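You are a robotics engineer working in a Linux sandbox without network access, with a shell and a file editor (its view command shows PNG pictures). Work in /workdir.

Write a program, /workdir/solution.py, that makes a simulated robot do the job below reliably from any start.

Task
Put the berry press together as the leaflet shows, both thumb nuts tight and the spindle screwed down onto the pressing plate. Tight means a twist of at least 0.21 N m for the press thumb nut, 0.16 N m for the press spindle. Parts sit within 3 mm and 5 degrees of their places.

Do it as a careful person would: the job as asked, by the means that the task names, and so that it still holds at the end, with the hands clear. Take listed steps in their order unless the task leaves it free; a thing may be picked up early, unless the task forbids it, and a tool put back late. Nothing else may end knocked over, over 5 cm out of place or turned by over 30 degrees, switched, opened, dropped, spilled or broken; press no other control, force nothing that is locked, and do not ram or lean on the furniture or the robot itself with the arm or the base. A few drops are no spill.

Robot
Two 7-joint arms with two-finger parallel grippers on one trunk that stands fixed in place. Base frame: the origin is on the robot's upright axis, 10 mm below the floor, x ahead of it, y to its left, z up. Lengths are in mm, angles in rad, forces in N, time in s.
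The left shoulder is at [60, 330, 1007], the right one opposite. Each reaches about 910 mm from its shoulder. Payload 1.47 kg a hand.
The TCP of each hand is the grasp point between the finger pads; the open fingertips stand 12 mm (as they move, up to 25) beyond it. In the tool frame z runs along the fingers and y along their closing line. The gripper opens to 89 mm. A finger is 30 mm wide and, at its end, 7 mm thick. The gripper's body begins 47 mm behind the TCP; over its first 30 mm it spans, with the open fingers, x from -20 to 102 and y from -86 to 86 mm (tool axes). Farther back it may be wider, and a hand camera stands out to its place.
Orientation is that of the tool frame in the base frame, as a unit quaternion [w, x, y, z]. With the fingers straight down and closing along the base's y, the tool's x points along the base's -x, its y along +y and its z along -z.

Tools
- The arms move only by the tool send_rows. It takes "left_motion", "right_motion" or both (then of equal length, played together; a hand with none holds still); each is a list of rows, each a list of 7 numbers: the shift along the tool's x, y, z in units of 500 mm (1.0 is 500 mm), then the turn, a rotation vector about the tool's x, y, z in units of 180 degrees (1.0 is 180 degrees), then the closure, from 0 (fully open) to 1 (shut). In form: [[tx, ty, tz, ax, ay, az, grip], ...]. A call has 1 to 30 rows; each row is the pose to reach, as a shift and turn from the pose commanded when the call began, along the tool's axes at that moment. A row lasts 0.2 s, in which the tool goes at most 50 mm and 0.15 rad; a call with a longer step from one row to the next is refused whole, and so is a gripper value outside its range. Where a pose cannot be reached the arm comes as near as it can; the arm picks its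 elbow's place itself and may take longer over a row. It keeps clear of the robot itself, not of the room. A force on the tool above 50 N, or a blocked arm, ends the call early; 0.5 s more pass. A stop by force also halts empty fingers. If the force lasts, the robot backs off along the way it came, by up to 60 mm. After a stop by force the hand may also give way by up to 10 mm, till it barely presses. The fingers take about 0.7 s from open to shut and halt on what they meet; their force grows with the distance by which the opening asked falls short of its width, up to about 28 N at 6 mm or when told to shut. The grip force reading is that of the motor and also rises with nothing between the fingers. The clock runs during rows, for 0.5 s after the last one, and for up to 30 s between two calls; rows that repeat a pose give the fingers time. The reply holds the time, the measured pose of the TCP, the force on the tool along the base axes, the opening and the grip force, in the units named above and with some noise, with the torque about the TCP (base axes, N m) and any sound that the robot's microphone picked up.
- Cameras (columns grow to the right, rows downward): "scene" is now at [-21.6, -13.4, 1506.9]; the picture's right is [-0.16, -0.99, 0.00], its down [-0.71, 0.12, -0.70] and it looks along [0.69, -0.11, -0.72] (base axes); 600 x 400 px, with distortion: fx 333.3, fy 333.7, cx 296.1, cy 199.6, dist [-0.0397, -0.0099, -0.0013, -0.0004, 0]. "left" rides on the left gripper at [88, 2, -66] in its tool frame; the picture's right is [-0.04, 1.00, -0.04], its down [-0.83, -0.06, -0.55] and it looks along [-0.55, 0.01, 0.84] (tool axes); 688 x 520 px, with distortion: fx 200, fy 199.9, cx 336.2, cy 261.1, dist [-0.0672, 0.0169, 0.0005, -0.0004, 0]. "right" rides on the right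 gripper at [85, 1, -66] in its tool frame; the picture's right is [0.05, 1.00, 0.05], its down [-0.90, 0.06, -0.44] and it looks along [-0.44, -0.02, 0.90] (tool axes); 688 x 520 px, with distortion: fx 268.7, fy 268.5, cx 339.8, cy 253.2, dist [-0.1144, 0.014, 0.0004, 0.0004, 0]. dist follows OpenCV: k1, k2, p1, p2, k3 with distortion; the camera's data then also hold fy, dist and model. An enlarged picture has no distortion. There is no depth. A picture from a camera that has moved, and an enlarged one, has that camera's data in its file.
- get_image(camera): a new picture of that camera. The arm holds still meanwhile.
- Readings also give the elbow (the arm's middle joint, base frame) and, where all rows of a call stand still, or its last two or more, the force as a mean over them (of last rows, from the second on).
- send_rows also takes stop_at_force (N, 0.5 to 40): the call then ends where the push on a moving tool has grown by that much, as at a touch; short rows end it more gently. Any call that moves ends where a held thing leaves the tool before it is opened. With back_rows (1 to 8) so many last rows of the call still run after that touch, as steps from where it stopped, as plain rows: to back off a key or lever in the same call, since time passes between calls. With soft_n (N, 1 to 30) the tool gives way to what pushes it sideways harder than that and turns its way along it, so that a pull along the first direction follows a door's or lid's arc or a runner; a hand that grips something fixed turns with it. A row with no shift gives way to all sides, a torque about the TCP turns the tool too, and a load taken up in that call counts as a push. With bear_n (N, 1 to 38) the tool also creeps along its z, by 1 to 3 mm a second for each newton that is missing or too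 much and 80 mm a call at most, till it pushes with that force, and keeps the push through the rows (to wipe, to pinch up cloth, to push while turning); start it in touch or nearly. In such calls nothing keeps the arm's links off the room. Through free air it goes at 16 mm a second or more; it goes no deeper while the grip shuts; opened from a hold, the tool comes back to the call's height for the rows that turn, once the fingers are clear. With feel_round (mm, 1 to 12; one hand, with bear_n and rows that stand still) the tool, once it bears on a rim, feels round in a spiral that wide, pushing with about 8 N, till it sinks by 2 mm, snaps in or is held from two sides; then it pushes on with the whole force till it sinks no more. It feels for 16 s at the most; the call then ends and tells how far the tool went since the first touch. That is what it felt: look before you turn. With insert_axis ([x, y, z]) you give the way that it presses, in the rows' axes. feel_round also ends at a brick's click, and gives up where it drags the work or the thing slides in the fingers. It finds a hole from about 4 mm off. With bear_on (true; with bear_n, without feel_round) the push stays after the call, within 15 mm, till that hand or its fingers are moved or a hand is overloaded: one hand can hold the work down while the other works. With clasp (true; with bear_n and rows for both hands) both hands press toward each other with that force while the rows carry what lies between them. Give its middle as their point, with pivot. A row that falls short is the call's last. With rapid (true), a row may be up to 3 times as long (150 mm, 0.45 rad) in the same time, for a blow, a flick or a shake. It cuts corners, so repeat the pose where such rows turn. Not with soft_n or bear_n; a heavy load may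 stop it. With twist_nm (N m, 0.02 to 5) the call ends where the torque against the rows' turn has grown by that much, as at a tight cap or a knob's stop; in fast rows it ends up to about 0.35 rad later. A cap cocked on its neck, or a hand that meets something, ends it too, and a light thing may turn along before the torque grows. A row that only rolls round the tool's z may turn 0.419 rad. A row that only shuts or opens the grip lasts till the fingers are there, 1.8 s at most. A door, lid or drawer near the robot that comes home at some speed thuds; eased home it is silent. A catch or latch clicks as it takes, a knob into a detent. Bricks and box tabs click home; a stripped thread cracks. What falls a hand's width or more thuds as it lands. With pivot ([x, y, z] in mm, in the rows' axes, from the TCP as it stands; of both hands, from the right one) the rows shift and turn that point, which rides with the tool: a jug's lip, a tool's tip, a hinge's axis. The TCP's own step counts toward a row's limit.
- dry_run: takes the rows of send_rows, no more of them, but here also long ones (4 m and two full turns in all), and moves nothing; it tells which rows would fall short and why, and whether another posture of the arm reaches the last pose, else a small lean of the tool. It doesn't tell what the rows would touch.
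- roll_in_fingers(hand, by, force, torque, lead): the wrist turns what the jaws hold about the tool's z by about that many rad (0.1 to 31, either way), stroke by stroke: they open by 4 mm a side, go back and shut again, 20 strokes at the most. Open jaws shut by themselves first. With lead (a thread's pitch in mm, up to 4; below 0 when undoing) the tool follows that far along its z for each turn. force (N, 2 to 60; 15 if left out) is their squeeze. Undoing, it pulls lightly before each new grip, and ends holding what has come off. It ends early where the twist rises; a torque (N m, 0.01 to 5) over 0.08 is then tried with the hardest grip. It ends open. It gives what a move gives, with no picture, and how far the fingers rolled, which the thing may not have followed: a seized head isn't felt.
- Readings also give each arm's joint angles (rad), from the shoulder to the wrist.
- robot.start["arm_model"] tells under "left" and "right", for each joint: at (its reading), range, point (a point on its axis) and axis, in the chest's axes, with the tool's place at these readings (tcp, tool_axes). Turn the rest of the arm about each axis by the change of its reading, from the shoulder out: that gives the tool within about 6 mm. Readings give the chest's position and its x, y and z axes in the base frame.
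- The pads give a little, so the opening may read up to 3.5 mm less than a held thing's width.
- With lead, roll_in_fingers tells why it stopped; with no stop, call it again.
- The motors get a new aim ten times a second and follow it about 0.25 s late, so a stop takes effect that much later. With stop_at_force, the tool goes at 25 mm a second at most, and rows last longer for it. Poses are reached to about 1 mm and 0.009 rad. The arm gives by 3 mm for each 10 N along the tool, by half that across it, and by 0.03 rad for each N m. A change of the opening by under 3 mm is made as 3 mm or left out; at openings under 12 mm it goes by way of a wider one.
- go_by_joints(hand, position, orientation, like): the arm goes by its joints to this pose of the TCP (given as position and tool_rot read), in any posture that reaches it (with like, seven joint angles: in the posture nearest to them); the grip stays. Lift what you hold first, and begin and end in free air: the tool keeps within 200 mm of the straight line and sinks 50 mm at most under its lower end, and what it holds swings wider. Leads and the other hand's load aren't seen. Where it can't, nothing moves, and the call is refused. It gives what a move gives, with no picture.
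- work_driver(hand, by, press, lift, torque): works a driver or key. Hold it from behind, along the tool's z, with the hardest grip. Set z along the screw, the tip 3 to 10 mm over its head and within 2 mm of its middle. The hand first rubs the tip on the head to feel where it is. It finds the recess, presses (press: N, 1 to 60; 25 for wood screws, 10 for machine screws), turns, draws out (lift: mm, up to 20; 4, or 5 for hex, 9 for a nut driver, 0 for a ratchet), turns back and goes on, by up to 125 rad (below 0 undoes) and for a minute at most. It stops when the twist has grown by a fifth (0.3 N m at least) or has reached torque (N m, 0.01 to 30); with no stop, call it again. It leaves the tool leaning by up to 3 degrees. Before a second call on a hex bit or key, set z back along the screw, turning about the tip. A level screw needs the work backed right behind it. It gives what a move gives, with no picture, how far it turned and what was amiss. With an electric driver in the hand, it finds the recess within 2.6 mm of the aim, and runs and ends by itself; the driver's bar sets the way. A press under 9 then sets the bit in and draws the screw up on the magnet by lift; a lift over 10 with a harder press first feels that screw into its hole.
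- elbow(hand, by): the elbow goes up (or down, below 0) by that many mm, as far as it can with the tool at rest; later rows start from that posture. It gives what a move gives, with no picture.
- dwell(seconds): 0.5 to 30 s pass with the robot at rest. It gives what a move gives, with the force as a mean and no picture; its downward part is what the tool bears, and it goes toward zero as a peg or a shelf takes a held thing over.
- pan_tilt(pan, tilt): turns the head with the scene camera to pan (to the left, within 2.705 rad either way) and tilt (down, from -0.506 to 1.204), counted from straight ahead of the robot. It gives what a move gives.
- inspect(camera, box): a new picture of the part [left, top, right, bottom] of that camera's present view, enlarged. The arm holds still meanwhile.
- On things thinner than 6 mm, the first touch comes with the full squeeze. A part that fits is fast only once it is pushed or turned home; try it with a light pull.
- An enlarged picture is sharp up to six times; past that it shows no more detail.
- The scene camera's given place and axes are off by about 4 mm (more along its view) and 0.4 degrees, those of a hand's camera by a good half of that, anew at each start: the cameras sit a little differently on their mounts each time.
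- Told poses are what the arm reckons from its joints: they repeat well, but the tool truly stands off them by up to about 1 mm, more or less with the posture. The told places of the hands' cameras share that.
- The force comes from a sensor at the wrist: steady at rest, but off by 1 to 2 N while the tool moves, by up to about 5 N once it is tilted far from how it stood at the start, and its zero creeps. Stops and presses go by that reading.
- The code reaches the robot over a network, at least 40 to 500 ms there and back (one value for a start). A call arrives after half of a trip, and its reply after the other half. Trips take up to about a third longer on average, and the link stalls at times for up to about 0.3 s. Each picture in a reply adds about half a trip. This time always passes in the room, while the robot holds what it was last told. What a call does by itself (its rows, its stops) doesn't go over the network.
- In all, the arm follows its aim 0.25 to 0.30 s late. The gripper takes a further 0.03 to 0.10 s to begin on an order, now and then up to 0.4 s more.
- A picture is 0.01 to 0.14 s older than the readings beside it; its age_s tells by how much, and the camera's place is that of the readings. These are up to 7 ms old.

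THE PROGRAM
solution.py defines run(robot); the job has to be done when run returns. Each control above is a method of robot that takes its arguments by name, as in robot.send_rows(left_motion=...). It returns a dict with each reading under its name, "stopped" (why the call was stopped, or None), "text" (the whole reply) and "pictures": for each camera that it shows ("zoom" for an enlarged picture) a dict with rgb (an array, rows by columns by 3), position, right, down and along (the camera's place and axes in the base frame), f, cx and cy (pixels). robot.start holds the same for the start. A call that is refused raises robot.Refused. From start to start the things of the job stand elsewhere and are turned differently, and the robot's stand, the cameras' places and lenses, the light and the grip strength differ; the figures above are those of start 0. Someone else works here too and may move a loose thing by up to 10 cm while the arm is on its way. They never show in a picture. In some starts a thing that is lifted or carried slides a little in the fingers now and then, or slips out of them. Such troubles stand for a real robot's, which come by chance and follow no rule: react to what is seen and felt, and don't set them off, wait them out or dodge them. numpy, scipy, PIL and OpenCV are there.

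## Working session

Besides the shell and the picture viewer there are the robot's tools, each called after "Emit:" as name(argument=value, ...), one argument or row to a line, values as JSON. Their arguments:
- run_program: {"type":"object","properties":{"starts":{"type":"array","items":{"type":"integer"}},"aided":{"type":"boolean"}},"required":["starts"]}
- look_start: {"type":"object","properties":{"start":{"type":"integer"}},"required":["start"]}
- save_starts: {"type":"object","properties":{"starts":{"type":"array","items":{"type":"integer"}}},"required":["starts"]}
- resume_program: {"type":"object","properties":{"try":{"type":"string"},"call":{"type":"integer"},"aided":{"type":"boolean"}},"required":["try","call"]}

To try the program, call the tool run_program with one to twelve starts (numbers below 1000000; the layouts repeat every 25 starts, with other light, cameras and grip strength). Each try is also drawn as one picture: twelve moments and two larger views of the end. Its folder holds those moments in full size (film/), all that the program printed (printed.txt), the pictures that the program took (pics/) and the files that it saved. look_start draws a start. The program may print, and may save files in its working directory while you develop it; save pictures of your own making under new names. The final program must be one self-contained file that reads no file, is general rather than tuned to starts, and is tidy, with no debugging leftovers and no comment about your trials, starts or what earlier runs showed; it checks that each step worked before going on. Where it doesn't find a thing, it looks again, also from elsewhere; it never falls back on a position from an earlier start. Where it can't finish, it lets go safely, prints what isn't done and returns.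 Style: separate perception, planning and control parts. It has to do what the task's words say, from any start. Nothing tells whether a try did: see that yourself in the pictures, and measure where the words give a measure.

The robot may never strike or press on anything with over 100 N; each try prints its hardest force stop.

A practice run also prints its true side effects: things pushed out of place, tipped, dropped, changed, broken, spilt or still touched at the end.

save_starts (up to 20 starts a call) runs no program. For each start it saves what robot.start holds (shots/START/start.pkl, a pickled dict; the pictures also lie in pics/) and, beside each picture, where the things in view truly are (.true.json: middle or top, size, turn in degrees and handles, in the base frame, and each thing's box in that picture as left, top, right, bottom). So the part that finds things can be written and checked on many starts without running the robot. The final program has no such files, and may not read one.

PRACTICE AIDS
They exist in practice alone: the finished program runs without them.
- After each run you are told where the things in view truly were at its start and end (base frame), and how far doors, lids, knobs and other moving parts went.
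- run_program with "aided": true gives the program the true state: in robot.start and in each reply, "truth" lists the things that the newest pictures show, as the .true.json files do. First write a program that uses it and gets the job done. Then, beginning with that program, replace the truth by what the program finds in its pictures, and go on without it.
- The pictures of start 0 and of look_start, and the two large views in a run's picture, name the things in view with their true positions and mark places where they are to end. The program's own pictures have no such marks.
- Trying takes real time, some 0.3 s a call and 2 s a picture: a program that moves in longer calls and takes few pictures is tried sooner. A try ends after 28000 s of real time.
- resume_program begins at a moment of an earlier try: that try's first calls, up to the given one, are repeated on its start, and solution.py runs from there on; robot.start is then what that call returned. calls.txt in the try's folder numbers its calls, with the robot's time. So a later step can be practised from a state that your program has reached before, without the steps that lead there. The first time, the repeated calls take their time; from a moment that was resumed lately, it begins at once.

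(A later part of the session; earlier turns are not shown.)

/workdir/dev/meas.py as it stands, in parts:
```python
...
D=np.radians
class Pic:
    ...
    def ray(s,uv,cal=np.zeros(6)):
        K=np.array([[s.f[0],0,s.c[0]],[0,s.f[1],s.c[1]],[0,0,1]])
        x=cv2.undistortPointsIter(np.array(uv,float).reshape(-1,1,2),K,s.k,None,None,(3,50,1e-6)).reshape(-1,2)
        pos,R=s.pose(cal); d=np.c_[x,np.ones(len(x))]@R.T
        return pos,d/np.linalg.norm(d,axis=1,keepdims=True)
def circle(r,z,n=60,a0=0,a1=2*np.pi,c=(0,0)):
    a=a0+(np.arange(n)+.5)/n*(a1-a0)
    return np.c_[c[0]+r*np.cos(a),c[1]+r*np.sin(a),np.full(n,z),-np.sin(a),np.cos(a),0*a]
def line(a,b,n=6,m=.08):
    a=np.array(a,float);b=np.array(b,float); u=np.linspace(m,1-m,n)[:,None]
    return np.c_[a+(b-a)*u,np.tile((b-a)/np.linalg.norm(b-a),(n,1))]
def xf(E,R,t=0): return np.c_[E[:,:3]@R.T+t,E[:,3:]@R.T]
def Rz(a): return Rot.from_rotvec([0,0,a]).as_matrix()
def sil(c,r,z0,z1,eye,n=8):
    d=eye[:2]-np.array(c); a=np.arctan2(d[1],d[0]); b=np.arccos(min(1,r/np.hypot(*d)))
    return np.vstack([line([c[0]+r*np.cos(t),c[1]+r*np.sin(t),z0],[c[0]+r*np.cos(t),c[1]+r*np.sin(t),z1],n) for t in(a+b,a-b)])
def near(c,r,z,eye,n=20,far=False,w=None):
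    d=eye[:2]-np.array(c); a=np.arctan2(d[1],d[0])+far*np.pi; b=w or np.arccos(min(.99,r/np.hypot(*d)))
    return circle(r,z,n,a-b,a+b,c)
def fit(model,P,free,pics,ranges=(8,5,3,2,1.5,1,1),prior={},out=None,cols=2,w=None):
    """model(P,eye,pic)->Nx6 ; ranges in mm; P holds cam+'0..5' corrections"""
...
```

```bash
cd /workdir && cat dev/meas.py dev/m1.py dev/m2.py
```

```text
"""offline tool: fit parametrised curves to edges in many pictures"""
import numpy as np, cv2, pickle, glob
from scipy.spatial.transform import Rotation as Rot
from scipy.ndimage import map_coordinates
D=np.radians
class Pic:
    def __init__(s,f,half=0.0):
        d=pickle.load(open(f,'rb')); p=d['pic']; s.d=d; s.cam=d['cam']; s.rgb=p['rgb']; s.name=f
        s.pos=np.array(p['position']); R=np.array([p['right'],p['down'],p['along']]).T; u,_,v=np.linalg.svd(R); s.R=u@v
        s.f=np.array([p['f'],p.get('fy',p['f'])]); s.c=np.array([p['cx'],p['cy']])-half; s.k=np.array(p.get('dist',np.zeros(5)))
        s.im=cv2.GaussianBlur(np.sqrt(s.rgb.astype(np.float32)*255),(0,0),0.8)
    def pose(s,cal=np.zeros(6)):
        return s.pos+s.R@cal[:3], s.R@Rot.from_rotvec(cal[3:]/1000).as_matrix()
    def proj(s,P,cal=np.zeros(6)):
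        pos,R=s.pose(cal); q=(P-pos)@R; x=q[...,:2]/q[...,2:]; r2=(x*x).sum(-1,keepdims=True); k=s.k
        X,Y=x[...,:1],x[...,1:]
        x=x*(1+k[0]*r2+k[1]*r2*r2)+np.concatenate([2*k[2]*X*Y+k[3]*(r2+2*X*X),k[2]*(r2+2*Y*Y)+2*k[3]*X*Y],-1)
        return x*s.f+s.c
    def ray(s,uv,cal=np.zeros(6)):
        K=np.array([[s.f[0],0,s.c[0]],[0,s.f[1],s.c[1]],[0,0,1]])
        x=cv2.undistortPointsIter(np.array(uv,float).reshape(-1,1,2),K,s.k,None,None,(3,50,1e-6)).reshape(-1,2)
        pos,R=s.pose(cal); d=np.c_[x,np.ones(len(x))]@R.T
        return pos,d/np.linalg.norm(d,axis=1,keepdims=True)
def circle(r,z,n=60,a0=0,a1=2*np.pi,c=(0,0)):
    a=a0+(np.arange(n)+.5)/n*(a1-a0)
    return np.c_[c[0]+r*np.cos(a),c[1]+r*np.sin(a),np.full(n,z),-np.sin(a),np.cos(a),0*a]
def line(a,b,n=6,m=.08):
    a=np.array(a,float);b=np.array(b,float); u=np.linspace(m,1-m,n)[:,None]
    return np.c_[a+(b-a)*u,np.tile((b-a)/np.linalg.norm(b-a),(n,1))]
def xf(E,R,t=0): return np.c_[E[:,:3]@R.T+t,E[:,3:]@R.T]
def Rz(a): return Rot.from_rotvec([0,0,a]).as_matrix()
def sil(c,r,z0,z1,eye,n=8):
    d=eye[:2]-np.array(c); a=np.arctan2(d[1],d[0]); b=np.arccos(min(1,r/np.hypot(*d)))
    return np.vstack([line([c[0]+r*np.cos(t),c[1]+r*np.sin(t),z0],[c[0]+r*np.cos(t),c[1]+r*np.sin(t),z1],n) for t in(a+b,a-b)])
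def near(c,r,z,eye,n=20,far=False,w=None):
    d=eye[:2]-np.array(c); a=np.arctan2(d[1],d[0])+far*np.pi; b=w or np.arccos(min(.99,r/np.hypot(*d)))
    return circle(r,z,n,a-b,a+b,c)
def fit(model,P,free,pics,ranges=(8,5,3,2,1.5,1,1),prior={},out=None,cols=2,w=None):
    """model(P,eye,pic)->Nx6 ; ranges in mm; P holds cam+'0..5' corrections"""
    def cal(P,c): return np.array([P.get(c+str(i),0.) for i in range(6)])
    for k in free: P.setdefault(k,0.)
    P0=dict(P)
    def uvs(P): return [p.proj(model(P,p.pos,p)[:,:3],cal(P,p.cam)) for p in pics]
    for rg in ranges:
        N=[];Tg=[];W=[];S=[]
        for p,uv in zip(pics,uvs(P)):
            E=model(P,p.pos,p); t=p.proj(E[:,:3]+E[:,3:]*.1,cal(P,p.cam))-uv; t/=np.linalg.norm(t,axis=1,keepdims=True); n=t[:,::-1]*[1,-1]
            sc=p.f[0]/np.median((E[:,:3]-p.pos)@p.R[:,2]); r=max(2,rg*sc); o=np.arange(-r-1,r+1.01,.25)
            g=0
            for a in(-2,0,2):
                q=(uv[:,None]+n[:,None]*o[None,:,None]+t[:,None]*a).astype(np.float32)
                g=g+cv2.remap(p.im,q[...,0],q[...,1],cv2.INTER_CUBIC,borderMode=cv2.BORDER_REPLICATE)/3
            g=np.linalg.norm(g[:,4:]-g[:,:-4],axis=2); o=o[2:-2]
            pk=np.zeros_like(g); pk[:,1:-1]=g[:,1:-1]*(g[:,1:-1]>=g[:,2:])*(g[:,1:-1]>g[:,:-2])
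            i=np.argmax(np.sqrt(pk)*np.exp(-(o/r)**2),1); st=pk[np.arange(len(i)),i]
            H,Wd=p.rgb.shape[:2]; ins=(uv[:,0]>3)&(uv[:,1]>3)&(uv[:,0]<Wd-3)&(uv[:,1]<H-3)
            N.append(n);Tg.append(uv+n*o[i][:,None]);W.append(np.clip(st/8,0,1)*ins*(st>2));S.append(np.full(len(i),max(.5,r/4)))
        N,Tg,W,S=map(np.concatenate,(N,Tg,W,S))
        res=lambda P:((np.concatenate(uvs(P))-Tg)*N).sum(1)
        r0=res(P); J=np.array([(res({**P,k:P[k]+.01})-r0)/.01 for k in free]).T
        pw=np.array([1/prior.get(k,50)**2 for k in free]); off=np.array([P[k]-P0[k] for k in free]); x=np.zeros(len(free))
        for it in range(12):
            r=r0+J@x; ww=W/(1+(r/S/(3 if it<3 else 1))**2)**2/S**2
            A=J.T@(J*ww[:,None])+np.diag(pw); x=np.linalg.solve(A,-J.T@(ww*r0)-pw*off)
        for k,v in zip(free,x): P[k]+=v
    if ranges:
        sd=np.sqrt(np.diag(np.linalg.inv(A)))
        print('inl',round(float(np.mean(abs(r[W>0])<.7)),3),'med',round(float(np.median(abs(r[W>0]))),3),' '.join(f'{k}={P[k]:.2f}'+(f'({s:.1f})' if s>.25 else '') for k,s in zip(free,sd)))
    if out:
        ims=[]
        for p,uv in zip(pics,uvs(P)):
            im=cv2.resize(p.rgb[...,::-1],None,fx=2,fy=2,interpolation=cv2.INTER_CUBIC)
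            for u in uv:
                if abs(u).max()<2000: cv2.circle(im,tuple(int(round(x)) for x in (u*2+.5)*16),24,(0,255,0),-1,cv2.LINE_AA,4)
            ims.append(im)
        import sys; sys.path.insert(0,'/workdir'); from mont import mont
        mont(ims,out,cols,w or 1500//cols)
    return P
def cams(*c): return [k+str(i) for k in c for i in range(6)]
CP={**{k+str(i):(2.5 if i<3 else 4) for k in('left','right') for i in range(6)},**{'scene'+str(i):(5 if i<3 else 7) for i in range(6)}}
from meas import *
import sys
def pan(P,eye,p):
    R=Rz(D(P['yaw'])); t=np.array([P['x'],P['y'],P['z']]); e=R.T@(eye-t)
    E=[circle(P['ro'],P['zr']),circle(P['ri'],P['zr'])]
    for k in range(8):
        Q=Rz(D(22.5+45*k)); a=P['ap']; h=a*np.tan(D(22.5))
        E.append(xf(line([a,-h,P['zo']],[a,h,P['zo']]),Q))
        for s in(-1,1): E.append(xf(line([12,s*P['lw'],P['zl']],[44,s*P['lw'],P['zl']]),Q))
        if 'aw' in P:
            for a,z in (('aw','zw'),('ai','zi')): E.append(xf(line([P[a],-18,P[z]],[P[a],18,P[z]]),Q))
    for s in(-1,1):
        E.append(sil((0,s*P['py']),P['pr'],75,165,e))
        if 'sr' in P:
            E+= [sil((0,s*P['py']),P['sr'],172,184,e,4),circle(P['tr'],P['zt'],10,c=(0,s*P['py'])),near((0,s*P['py']),P['sr'],P['zs'],e,6)]
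    return xf(np.vstack(E),R,t)
if __name__=='__main__':
  for half in (0,.5):
    pics=[Pic(f,half) for f in sorted(glob.glob('../runs/010_start0/*.pkl')) if any(t in f for t in('_pan','side','post'))]
    P=dict(x=594,y=-87.3,z=750,yaw=-10,ro=90,ri=84.4,zr=60,ap=52,zo=62.6,zl=62.6,lw=1,py=104,pr=7)
    P=fit(pan,P,['x','y','z','yaw']+cams('left','right','scene'),pics,prior=CP,ranges=(8,6,5,3,2))
    P.update(aw=69,zw=61,ai=65.5,zi=58,sr=4,tr=2.7,zt=201,zs=169)
    P=fit(pan,P,[k for k in P if k!='z'],pics,ranges=(2,1.5,1.5,1,1,.8),prior=CP)
    full=[Pic(f,half) for f in sorted(glob.glob('../runs/010_start0/*full*.pkl'))]
    fit(pan,dict(P),['left3','left4'],full,ranges=(3,2,2))
    fit(pan,dict(P),['left3','left4'],pics[-1:],ranges=(2,1,1))
  for p in pics: fit(pan,dict(P),['x','y','z','yaw'],[p],ranges=(1.5,1,1))
  pickle.dump(P,open('P0.pkl','wb'))
from meas import *
import sys; sys.path.insert(0,'..'); from mont import mont
P=pickle.load(open('P0.pkl','rb')); cal=np.array([P['right%d'%i] for i in range(6)])
ims=[]
for i,f in enumerate(sorted(glob.glob('../runs/012_start0/*grip*.pkl'))):
    p=Pic(f,.5); t,R=p.d['pose']['left']; k=2.5
    a,z=np.meshgrid(np.arange(-110,110,1/k),np.arange(-200,35,1/k))
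    X=t+a[...,None]*R[:,0 if i==0 else 1]+z[...,None]*R[:,2]
    uv=p.proj(X,cal).astype(np.float32); im=cv2.remap(np.sqrt(p.rgb[...,::-1]*255.).astype(np.uint8),uv[...,0],uv[...,1],cv2.INTER_CUBIC)
    for g in range(-100,101,20): cv2.line(im,(int((g+110)*k),0),(int((g+110)*k),999),(0,255,0) if g else (0,0,255),1)
    for g in range(-200,35,20): cv2.line(im,(0,int((g+200)*k)),(999,int((g+200)*k)),(0,255,0) if g else (0,0,255),1)
    ims.append(im)
mont(ims,'../v/a.png',2)
```

View /workdir/start0/pics/000_scene.png

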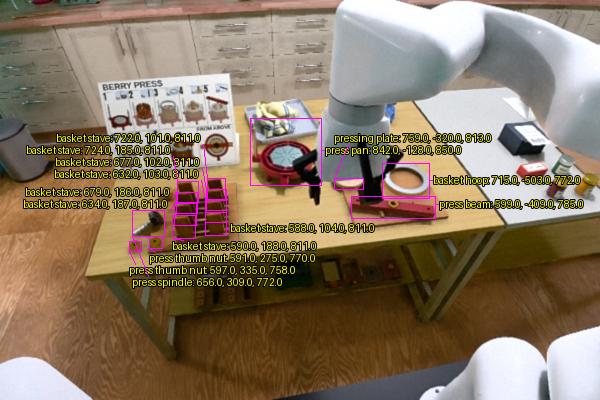

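```bash
cd /workdir && ls runs/004_start0 runs/010_start0 runs/011_start0 shots/0 shots/0/pics; cat shots/0/pics/*scene*.true.json | head -80; cat mont.py
```

```text
runs/004_start0:
001_spout_right.jpg
001_spout_right.pkl
002_spout_right.jpg
002_spout_right.pkl
003_spout_right.jpg
003_spout_right.pkl
004_spout_right.jpg
004_spout_right.pkl
005_pan_right.jpg
005_pan_right.pkl
006_pan_right.jpg
006_pan_right.pkl
007_pan_right.jpg
007_pan_right.pkl
008_pan_right.jpg
008_pan_right.pkl
009_pan_right.jpg
009_pan_right.pkl
010_side_right.jpg
010_side_right.pkl
011_post_right.jpg
011_post_right.pkl
012_side_right.jpg
012_side_right.pkl
013_beam_right.jpg
013_beam_right.pkl
014_beam_right.jpg
014_beam_right.pkl
015_hoop_right.jpg
015_hoop_right.pkl
016_hoop_right.jpg
016_hoop_right.pkl
017_plate_right.jpg
017_plate_right.pkl
018_plate_right.jpg
018_plate_right.pkl
019_v_scene.jpg
019_v_scene.pkl
020_pan_scene.jpg
020_pan_scene.pkl
021_pan_left.jpg
021_pan_left.pkl
022_pan_left.jpg
022_pan_left.pkl
023_rack_left.jpg
023_rack_left.pkl
024_rack_left.jpg
024_rack_left.pkl
025_rack_left.jpg
025_rack_left.pkl
026_small_left.jpg
026_small_left.pkl
027_small_left.jpg
027_small_left.pkl
028_small_left.jpg
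028_small_left.pkl
calls.txt
film
film.png
pics
printed.txt
solution.py

runs/010_start0:
001_drag_right.jpg
001_drag_right.pkl
002_v_right.jpg
002_v_right.pkl
003_pan_right.jpg
003_pan_right.pkl
004_pan_right.jpg
004_pan_right.pkl
005_pan_right.jpg
005_pan_right.pkl
006_pan_right.jpg
006_pan_right.pkl
007_pan_right.jpg
007_pan_right.pkl
008_side_right.jpg
008_side_right.pkl
009_post_right.jpg
009_post_right.pkl
010_v_scene.jpg
010_v_scene.pkl
011_pan_scene.jpg
011_pan_scene.pkl
012_v_left.jpg
012_v_left.pkl
013_pan_left.jpg
013_pan_left.pkl
014_pan_left.jpg
014_pan_left.pkl
015_pan_left.jpg
015_pan_left.pkl
016_pan_left.jpg
016_pan_left.pkl
017_full_left.jpg
017_full_left.pkl
calls.txt
film
film.png
pics
printed.txt
solution.py

runs/011_start0:
001_pre_right.jpg
001_pre_right.pkl
002_hover_right.jpg
002_hover_right.pkl
003_v_scene.jpg
003_v_scene.pkl
004_hover_scene.jpg
004_hover_scene.pkl
005_after_right.jpg
005_after_right.pkl
006_pre_right.jpg
006_pre_right.pkl
007_hover_right.jpg
007_hover_right.pkl
008_hover_scene.jpg
008_hover_scene.pkl
009_after_right.jpg
009_after_right.pkl
010_pre_left.jpg
010_pre_left.pkl
011_hover_left.jpg
011_hover_left.pkl
012_hover_scene.jpg
012_hover_scene.pkl
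013_after_left.jpg
013_after_left.pkl
014_pre_left.jpg
014_pre_left.pkl
015_hover_left.jpg
015_hover_left.pkl
016_hover_scene.jpg
016_hover_scene.pkl
017_after_left.jpg
017_after_left.pkl
018_pre_left.jpg
018_pre_left.pkl
019_hover_left.jpg
019_hover_left.pkl
020_hover_scene.jpg
020_hover_scene.pkl
021_after_left.jpg
021_after_left.pkl
022_pre_left.jpg
022_pre_left.pkl
023_hover_left.jpg
023_hover_left.pkl
024_hover_scene.jpg
024_hover_scene.pkl
025_after_left.jpg
025_after_left.pkl
026_pre_left.jpg
026_pre_left.pkl
027_hover_left.jpg
027_hover_left.pkl
028_hover_scene.jpg
028_hover_scene.pkl
029_after_left.jpg
029_after_left.pkl
030_pre_left.jpg
030_pre_left.pkl
031_hover_left.jpg
031_hover_left.pkl
032_hover_scene.jpg
032_hover_scene.pkl
033_after_left.jpg
033_after_left.pkl
calls.txt
film
film.png
pics
printed.txt
solution.py

shots/0:
pics
start.pkl

shots/0/pics:
000_left.json
000_left.png
000_left.true.json
000_right.json
000_right.png
000_right.true.json
000_scene.json
000_scene.png
000_scene.true.json
{"time_s": 0.0, "things": [{"name": "press pan", "centre": [842.0, -128.0, 850.0], "size": [234.0, 206.0, 201.0], "yaw": -103.0, "tilt": 0, "foot_top_z": [750.0, 951.0], "box": [250, 118, 321, 185]}, {"name": "basket stave", "centre": [590.0, 188.0, 811.0], "size": [40.0, 10.0, 99.0], "yaw": 89.0, "tilt": 0, "foot_top_z": [762.0, 861.0], "box": [172, 215, 195, 238]}, {"name": "basket stave", "centre": [588.0, 104.0, 811.0], "size": [40.0, 10.0, 99.0], "yaw": 89.0, "tilt": 0, "foot_top_z": [762.0, 861.0], "box": [205, 212, 226, 235]}, {"name": "basket stave", "centre": [634.0, 187.0, 811.0], "size": [40.0, 10.0, 99.0], "yaw": 89.0, "tilt": 0, "foot_top_z": [762.0, 861.0], "box": [174, 203, 196, 225]}, {"name": "basket stave", "centre": [632.0, 103.0, 811.0], "size":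 [40.0, 10.0, 99.0], "yaw": 89.0, "tilt": 0, "foot_top_z": [762.0, 861.0], "box": [205, 200, 226, 222]}, {"name": "basket stave", "centre": [679.0, 186.0, 811.0], "size": [40.0, 10.0, 99.0], "yaw": -91.0, "tilt": 0, "foot_top_z": [762.0, 861.0], "box": [176, 192, 197, 213]}, {"name": "basket stave", "centre": [677.0, 102.0, 811.0], "size": [40.0, 10.0, 99.0], "yaw": -91.0, "tilt": 0, "foot_top_z": [762.0, 861.0], "box": [206, 189, 226, 210]}, {"name": "basket stave", "centre": [724.0, 185.0, 811.0], "size": [40.0, 10.0, 99.0], "yaw": -91.0, "tilt": 0, "foot_top_z": [762.0, 861.0], "box": [177, 181, 198, 202]}, {"name": "basket stave", "centre": [722.0, 101.0, 811.0], "size": [40.0, 10.0, 99.0], "yaw": -91.0, "tilt": 0, "foot_top_z": [762.0, 861.0], "box": [207, 178, 225, 199]}, {"name": "basket hoop", "centre": [715.0, -503.0, 772.0], "size": [148.0, 148.0, 19.0], "yaw": -91.0, "tilt": 0, "foot_top_z": [763.0, 782.0], "box": [382, 163, 429, 198]}, {"name": "pressing plate", "centre": [759.0, -320.0, 813.0], "size": [103.0, 103.0, 100.0], "yaw": 143.0, "tilt": 0, "foot_top_z": [763.0, 862.0], "box": [334, 178, 363, 189]}, {"name": "press beam", "centre": [599.0, -409.0, 785.0], "size": [242.0, 32.0, 24.0], "yaw": -109.0, "tilt": 0, "foot_top_z": [774.0, 797.0], "box": [351, 196, 435, 218]}, {"name": "press thumb nut", "centre": [591.0, 275.0, 770.0], "size": [30.0, 30.0, 16.0], "yaw": -139.0, "tilt": 0, "foot_top_z": [762.0, 778.0], "box": [149, 236, 162, 248]}, {"name": "press thumb nut", "centre": [597.0, 335.0, 758.0], "size": [30.0, 30.0, 16.0], "yaw": -88.0, "tilt": 0, "foot_top_z": [750.0, 766.0], "box": [129, 241, 141, 251]}, {"name": "press spindle", "centre": [656.0, 309.0, 772.0], "size": [48.0, 48.0, 94.0], "yaw": 106.0, "tilt": 66, "foot_top_z": [732.0, 813.0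], "box": [132, 210, 164, 236]}]}import sys, cv2, numpy as np
def mont(files, out, cols=3, w=None):
    ims=[cv2.imread(f) if isinstance(f,str) else f for f in files]
    ims=[i for i in ims if i is not None] or [np.zeros((20,20,3),np.uint8)]
    if w: ims=[cv2.resize(i,(w,int(i.shape[0]*w/i.shape[1])),interpolation=cv2.INTER_AREA if w<i.shape[1] else cv2.INTER_CUBIC) for i in ims]
    H=max(i.shape[0] for i in ims); W=max(i.shape[1] for i in ims)
    rows=(len(ims)+cols-1)//cols
    M=np.zeros((rows*H,cols*W,3),np.uint8)
    for k,i in enumerate(ims):
        if i.ndim==2: i=cv2.cvtColor(i,cv2.COLOR_GRAY2BGR)
        M[k//cols*H:k//cols*H+i.shape[0],k%cols*W:k%cols*W+i.shape[1]]=i
    cv2.imwrite(out,M)
if __name__=='__main__':
    mont(sys.argv[4:],sys.argv[1],int(sys.argv[2]),int(sys.argv[3]) or None)
```

```bash
cd /workdir && python3 mont.py v/a.png 3 520 runs/004_start0/01[3-8]*.jpg runs/004_start0/02[3-8]*.jpg && python3 mont.py v/b.png 3 520 runs/010_start0/00[3-9]*.jpg runs/010_start0/01[13]*.jpg
```

```text
(no output)
```

View /workdir/v/a.png

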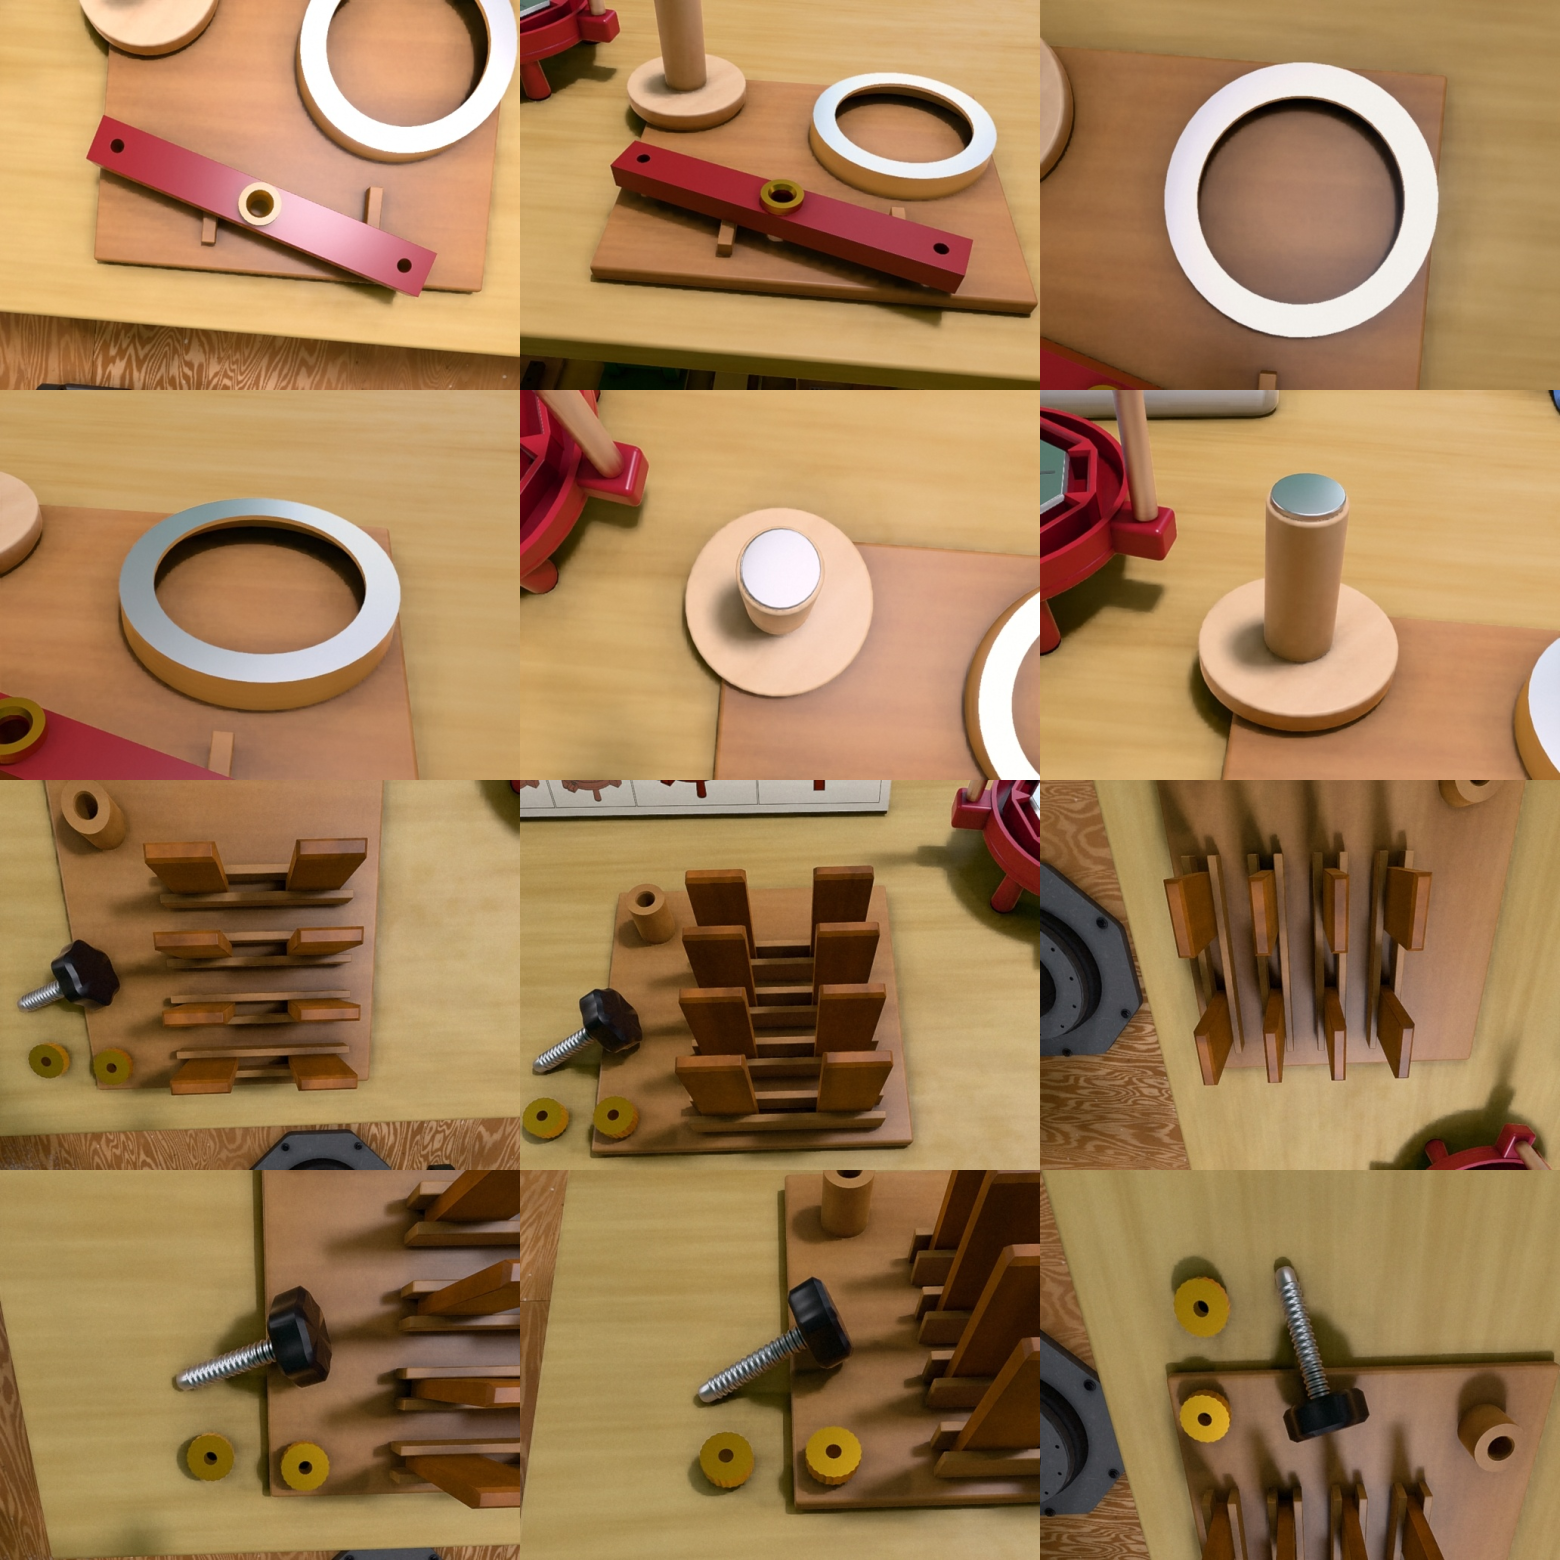

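View /workdir/v/b.png

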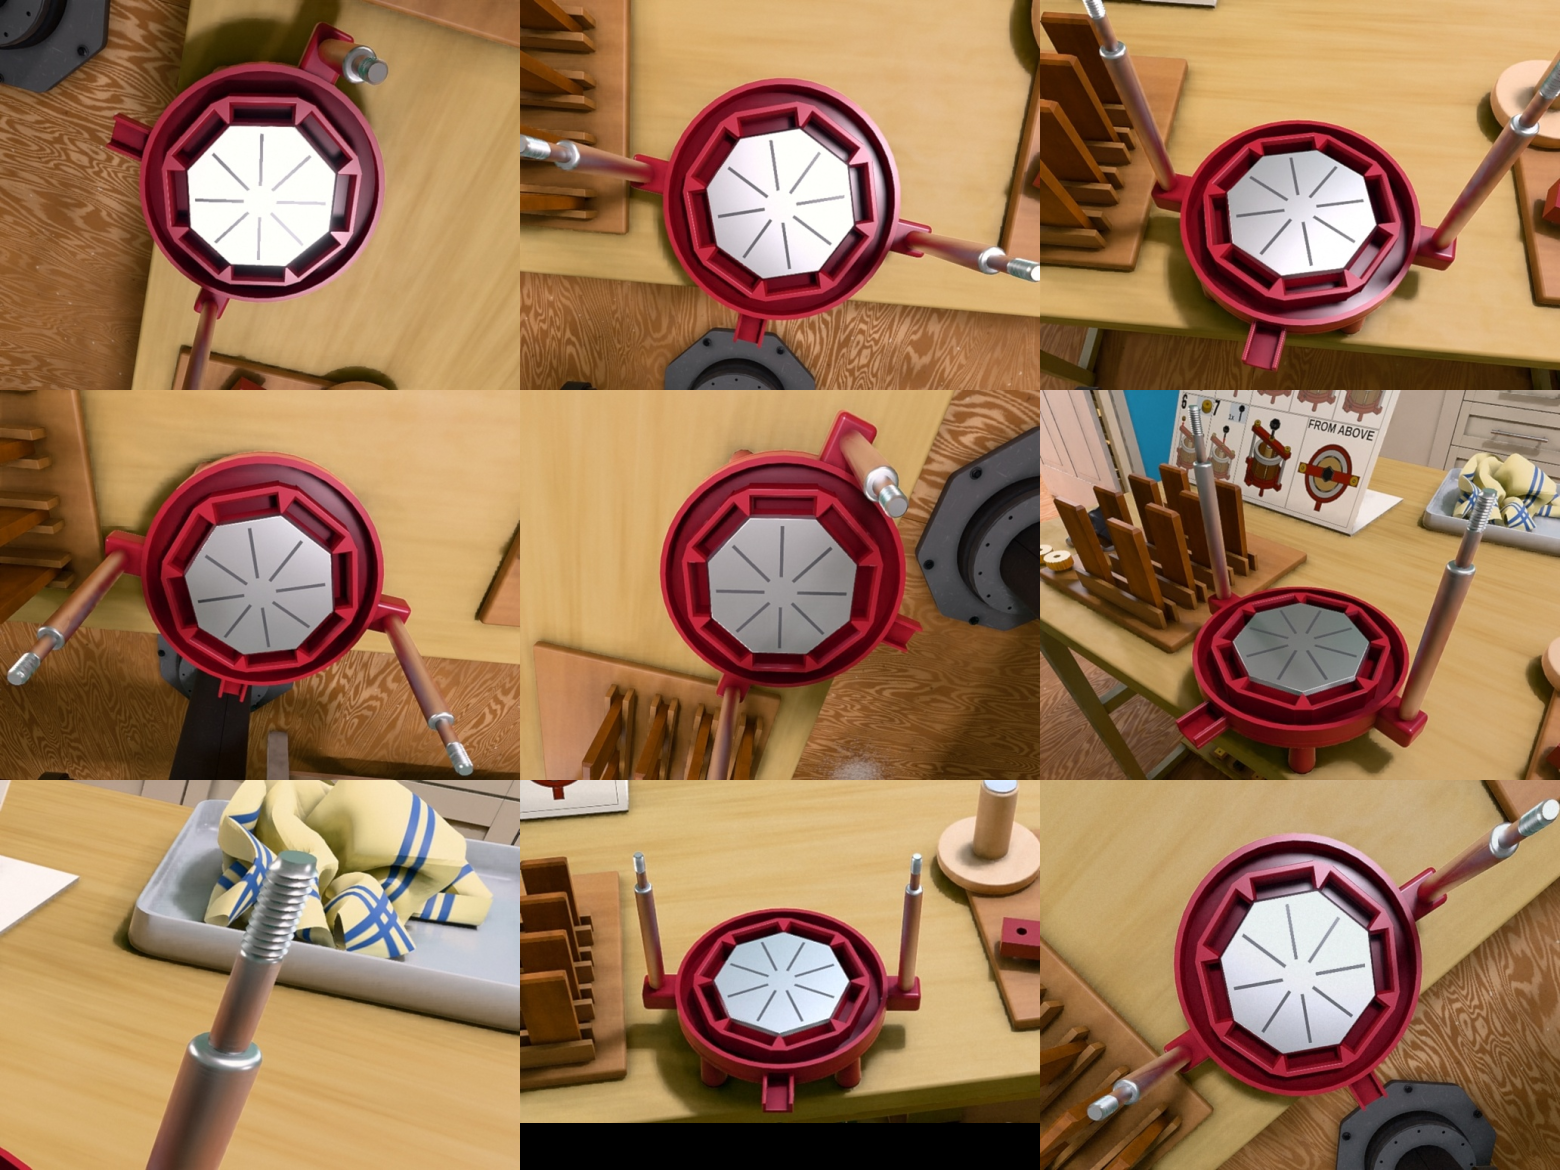

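```bash
cd /workdir/dev && cat > m3.py <<'EOF'
from meas import *
P0=pickle.load(open('P0.pkl','rb')); C={k:v for k,v in P0.items() if k[:-1] in('left','right','scene')}
print({k:round(v,2) for k,v in C.items()})
def L(*n): return [Pic(glob.glob(f'../runs/004_start0/{i:03d}*.pkl')[0],.5) for i in n]
def hoop(P,eye,p):
    c=(P['x'],P['y'])
    return np.vstack([circle(P['ro'],P['z'],c=c),circle(P['ri'],P['z'],c=c),near(c,P['ro'],P['zb'],eye,w=.9)])
P=dict(C,x=715,y=-503,z=781,ro=74,ri=55,zb=762)
P=fit(hoop,P,['x','y','z','ro','ri','zb'],L(13,14,15,16),ranges=(4,3,2,1.5,1,1),out='../v/a.png')
def plate(P,eye,p):
    c=(P['x'],P['y'])
    return np.vstack([circle(P['ro'],P['z'],c=c),circle(P['rc'],P['zc'],24,c=c),near(c,P['ro'],P['zb'],eye,w=.9),sil(c,P['rs'],790,850,eye),near(c,P['rs'],P['z2'],eye,8,w=1.2)])
P=dict(C,x=759,y=-320,z=776,z2=776,ro=51.5,rc=15,zc=861,zb=762,rs=17)
P=fit(plate,P,['x','y','z','ro','rc','zb','zc','rs','z2'],L(14,17,18),ranges=(4,3,2,1.5,1,1),out='../v/b.png')
def beam(P,eye,p):
    R=Rz(D(P['yaw'])); t=np.array([P['x'],P['y'],0]); l,w,z=P['l'],P['w'],P['z']
    E=[line([-l,s*w,z],[l,s*w,z],20) for s in(-1,1)]+[line([s*l,-w,z],[s*l,w,z]) for s in(-1,1)]+[circle(P['hr'],z,12,c=(s*P['hy'],0)) for s in(-1,1)]
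    E+=[circle(P['bo'],P['bz'],24),circle(P['bi'],P['bz'],24),line([-l,-w,P['zb']],[l,-w,P['zb']],20)]
    return xf(np.vstack(E),R,t)
P=dict(C,x=599,y=-409,z=792,yaw=-109,l=121,w=15,hr=4.5,hy=104,bo=14,bi=10,bz=796,zb=773)
P=fit(beam,P,['x','y','z','yaw','l','w','hr','hy','bo','bi','bz','zb'],L(13,14),ranges=(4,3,2,1.5,1,1),out='../v/c.png')
EOF
python3 m3.py; cd ..; python3 mont.py v/a.png 1 1400 v/b.png v/c.png
```

```text
{'left0': np.float64(1.13), 'left1': np.float64(1.02), 'left2': np.float64(-1.95), 'left3': np.float64(-7.09), 'left4': np.float64(-3.0), 'left5': np.float64(-3.15), 'right0': np.float64(-0.86), 'right1': np.float64(-0.82), 'right2': np.float64(0.71), 'right3': np.float64(-4.46), 'right4': np.float64(-0.36), 'right5': np.float64(1.2), 'scene0': np.float64(-4.3), 'scene1': np.float64(-2.03), 'scene2': np.float64(4.04), 'scene3': np.float64(2.21), 'scene4': np.float64(6.79), 'scene5': np.float64(3.89)}
inl 0.857 med 0.257 x=714.44 y=-502.68 z=782.23 ro=72.90 ri=55.14 zb=760.26
inl 0.626 med 0.503 x=758.58 y=-319.32 z=778.24 ro=51.27 rc=15.59 zb=765.51 zc=861.37 rs=17.61 z2=776.44
inl 0.951 med 0.186 x=598.67 y=-409.00 z=791.59 yaw=-109.28 l=120.96 w=15.82 hr=4.47 hy=104.19 bo=14.01 bi=8.98 bz=797.86 zb=773.85
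```

View /workdir/v/a.png

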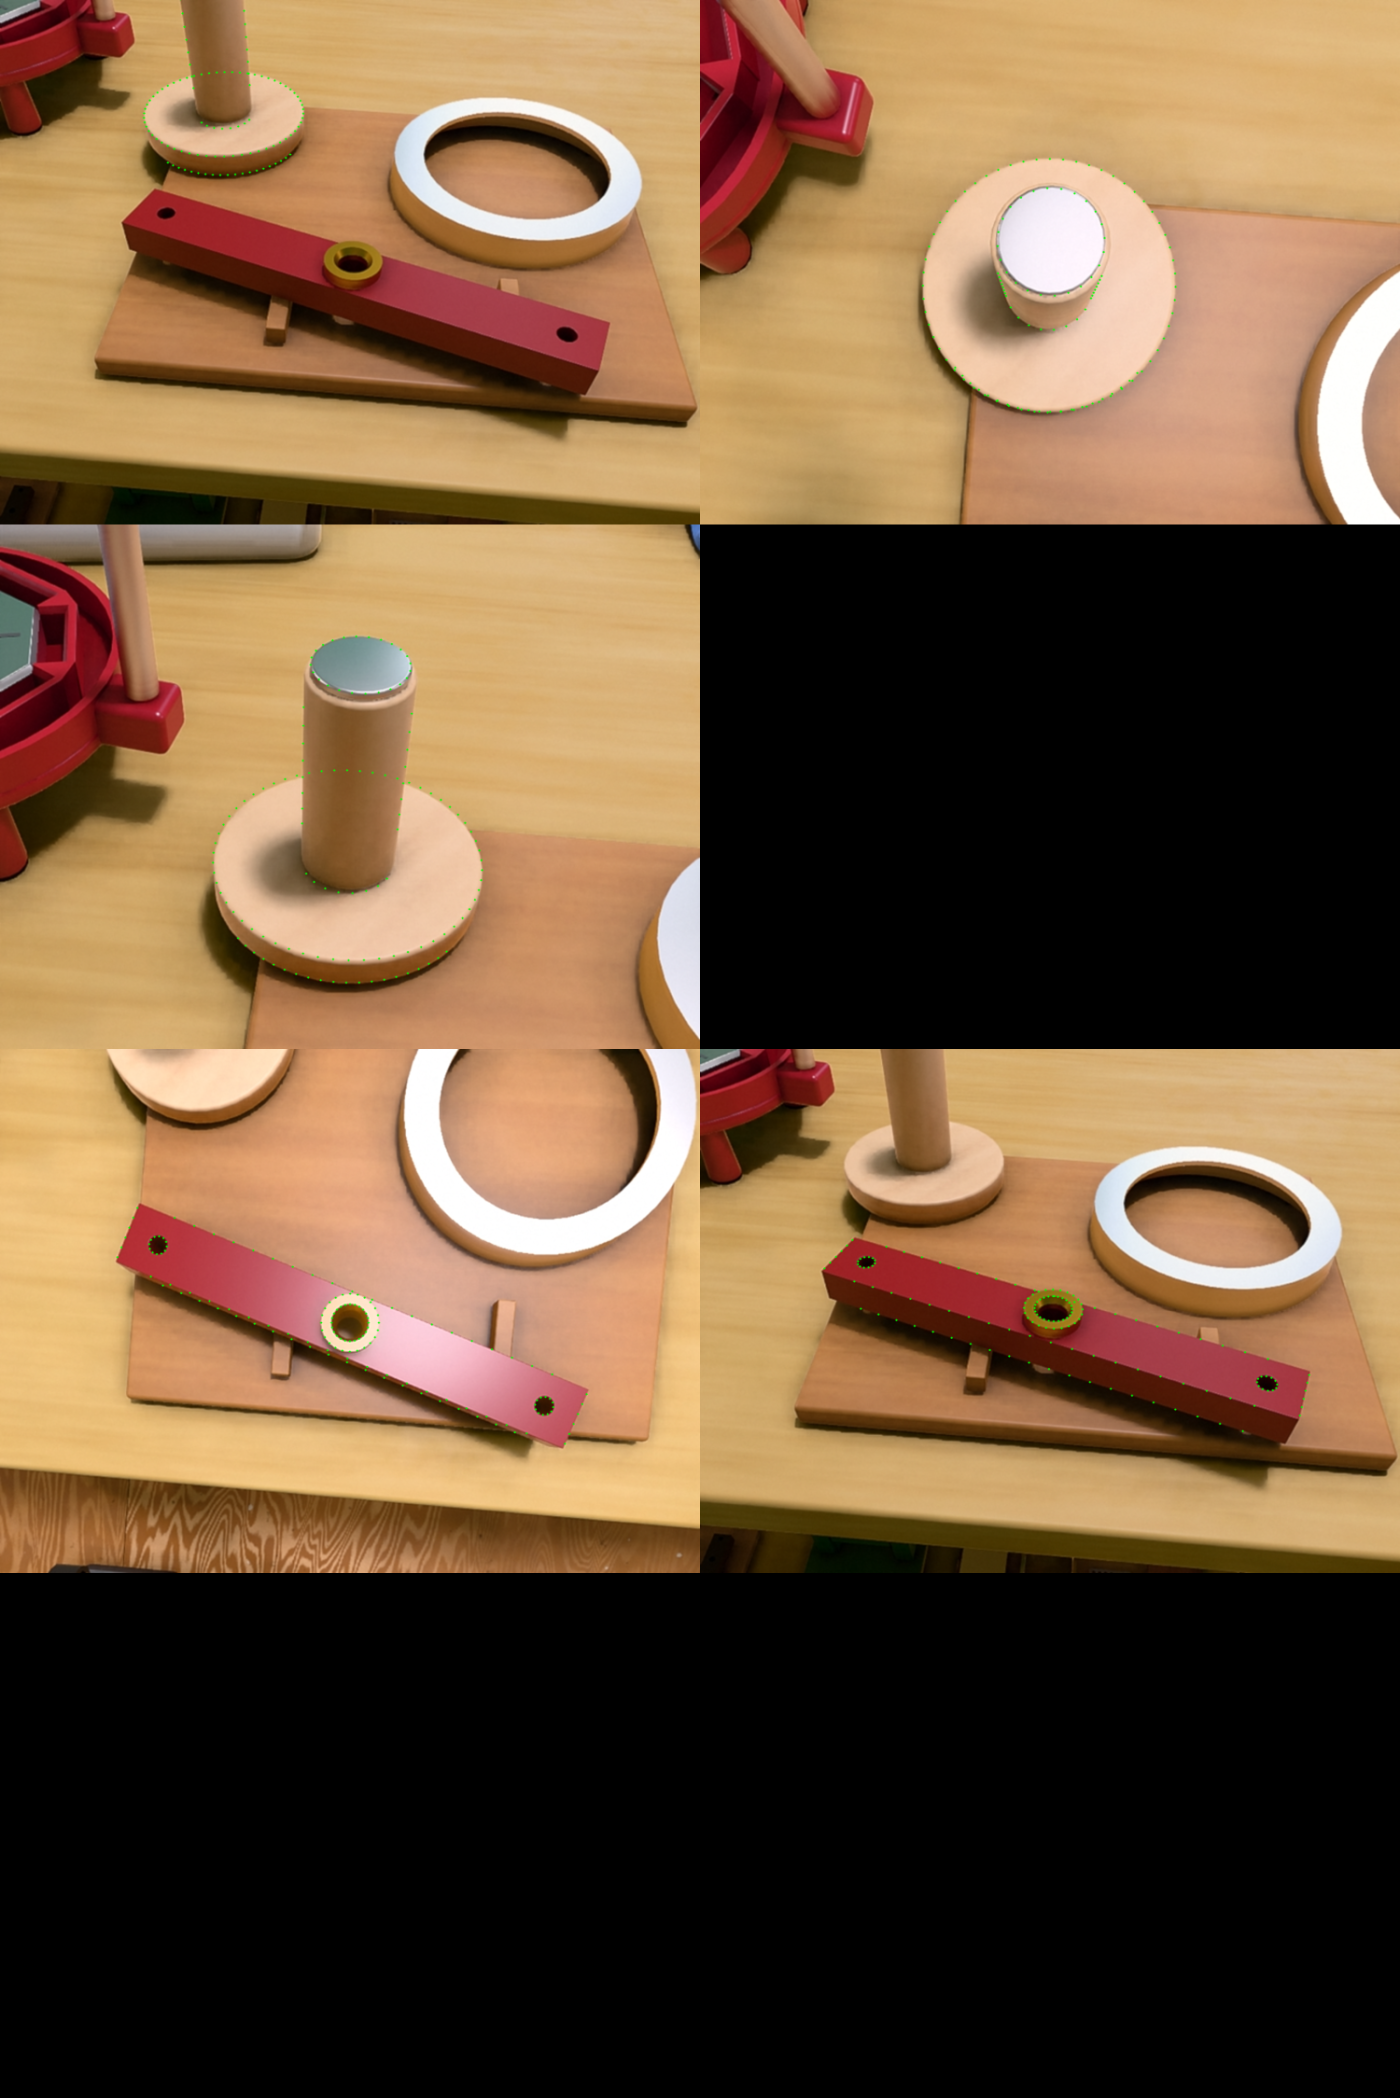

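```bash
cd /workdir/dev && cat > m4.py <<'EOF'
from meas import *
P0=pickle.load(open('P0.pkl','rb')); C={k:v for k,v in P0.items() if k[:-1] in('left','right','scene')}
def L(*n): return [Pic(glob.glob(f'../runs/004_start0/{i:03d}*.pkl')[0],.5) for i in n]
def nut(P,eye,p):
    c=(P['x'],P['y'])
    return np.vstack([circle(P['ro'],P['z'],40,c=c),circle(P['ri'],P['z'],16,c=c)])
for x,y,z in [(591,275,778),(597,335,766)]:
    P=fit(nut,dict(C,x=x,y=y,z=z,ro=15,ri=4),['x','y','z','ro','ri'],L(23,24,26,27,28),ranges=(3,2,1.5,1,1))
def sock(P,eye,p):
    c=(P['x'],P['y'])
    return np.vstack([circle(P['ro'],P['z'],40,c=c),circle(P['ri'],P['z'],16,c=c)])
def tri(obs):
    A=0;b=0
    for n,uv in obs:
        p=L(n)[0]; o,d=p.ray(np.array(uv)*p.rgb.shape[1]/520,np.array([C['left%d'%i] for i in range(6)])); M=np.eye(3)-np.outer(d[0],d[0]); A=A+M; b=b+M@o
    return np.linalg.solve(A,b)
c=tri([(23,(86,803-780)),(24,(646-520,899-780)),(28,(1501-1040,1444-1170))]); print(c)
P=fit(sock,dict(C,x=c[0],y=c[1],z=c[2],ro=15,ri=7),['x','y','z','ro','ri'],L(23,24,28),ranges=(3,2,1.5,1,1))
def stave(P,eye,p):
    R=Rz(D(P['yaw'])); E=[]; l,w,z=P['l'],P['w'],P['z']
    for i in range(4):
      for j in range(2):
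        e=[line([s*w,-l,z],[s*w,l,z],8) for s in(-1,1)]+[line([-w,s*l,z],[w,s*l,z],3,.25) for s in(-1,1)]
        E.append(xf(np.vstack(e),np.eye(3),np.array([i*P['px'],j*P['py'],0])))
    return xf(np.vstack(E),R,np.array([P['x'],P['y'],0]))
P=fit(stave,dict(C,x=588,y=104,z=861,yaw=-1.2,l=20,w=5,px=44.6,py=84),['x','y','z','yaw','l','w','px','py'],L(23,24,25),ranges=(2,1.5,1,1))
def rack(P,eye,p):
    R=Rz(D(P['yaw'])); E=[]; z=P['rz']
    for i in range(4):
      for s in(-1,1):
        for a in (P['a'],P['b']): E.append(line([i*P['px']+s*a,25,z],[i*P['px']+s*a,60,z],5))
        for y in (P['y0'],P['y1']): E.append(line([i*P['px']+s*P['a'],y,z],[i*P['px']+s*P['b'],y,z],2,.3))
    z=P['bz']; q=[(P['bx0'],P['by0']),(P['bx1'],P['by0']),(P['bx1'],P['by1']),(P['bx0'],P['by1'])]
    E+=[line([*q[k],z],[*q[k-1],z],30,.02) for k in range(4)]
    return xf(np.vstack(E),R,np.array([P['x'],P['y'],0]))
R=Rz(D(P['yaw'])); o=np.array([P['x'],P['y'],0])
print('socket',R.T@(c-o))
def hit(n,uv,z):
    p=L(n)[0]; e,d=p.ray(np.array(uv)*p.rgb.shape[1]/520,np.array([C['left%d'%i] for i in range(6)])); return (R.T@(e+d[0]*(z-e[2])/d[0,2]-o)).round(1)
print([hit(24,(u-520,v-780),761) for u,v in [(591,1149),(912,1139),(885,886),(622,889)]])
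P.update(rz=780,a=6.5,b=12,y0=-25,y1=109,bz=761,bx0=-25,bx1=220,by0=-50,by1=190)
P=fit(rack,P,['rz','a','b','y0','y1','bz','bx0','bx1','by0','by1'],L(23,24,25,26,27,28),ranges=(8,6,4,3,2,1.5,1,1),out='../v/a.png',w=760)
EOF
python3 m4.py
```

```text
inl 0.671 med 0.312 x=591.20 y=275.56 z=775.91 ro=15.02 ri=4.08
inl 0.615 med 0.417 x=597.93 y=335.91 z=764.20 ro=14.83 ri=4.07
[772.19355314 253.68089777 792.61867702]
inl 0.717 med 0.28 x=771.16 y=253.08 z=794.98 ro=15.91 ri=7.90
inl 0.673 med 0.328 x=588.11 y=104.35 z=861.68 yaw=-1.39 l=19.77 w=3.93 px=44.47 py=83.27
socket [180.413569   153.74460377 792.61867702]
[array([-23.1, 192. , 761. ]), array([-23. , -54.2, 761. ]), array([219.6, -54.8, 761. ]), array([225. , 188.7, 761. ])]
inl 0.552 med 0.519 rz=782.70 a=5.73 b=11.84 y0=-29.99 y1=113.08 bz=758.45 bx0=-26.87 bx1=223.03 by0=-54.59 by1=194.28
```

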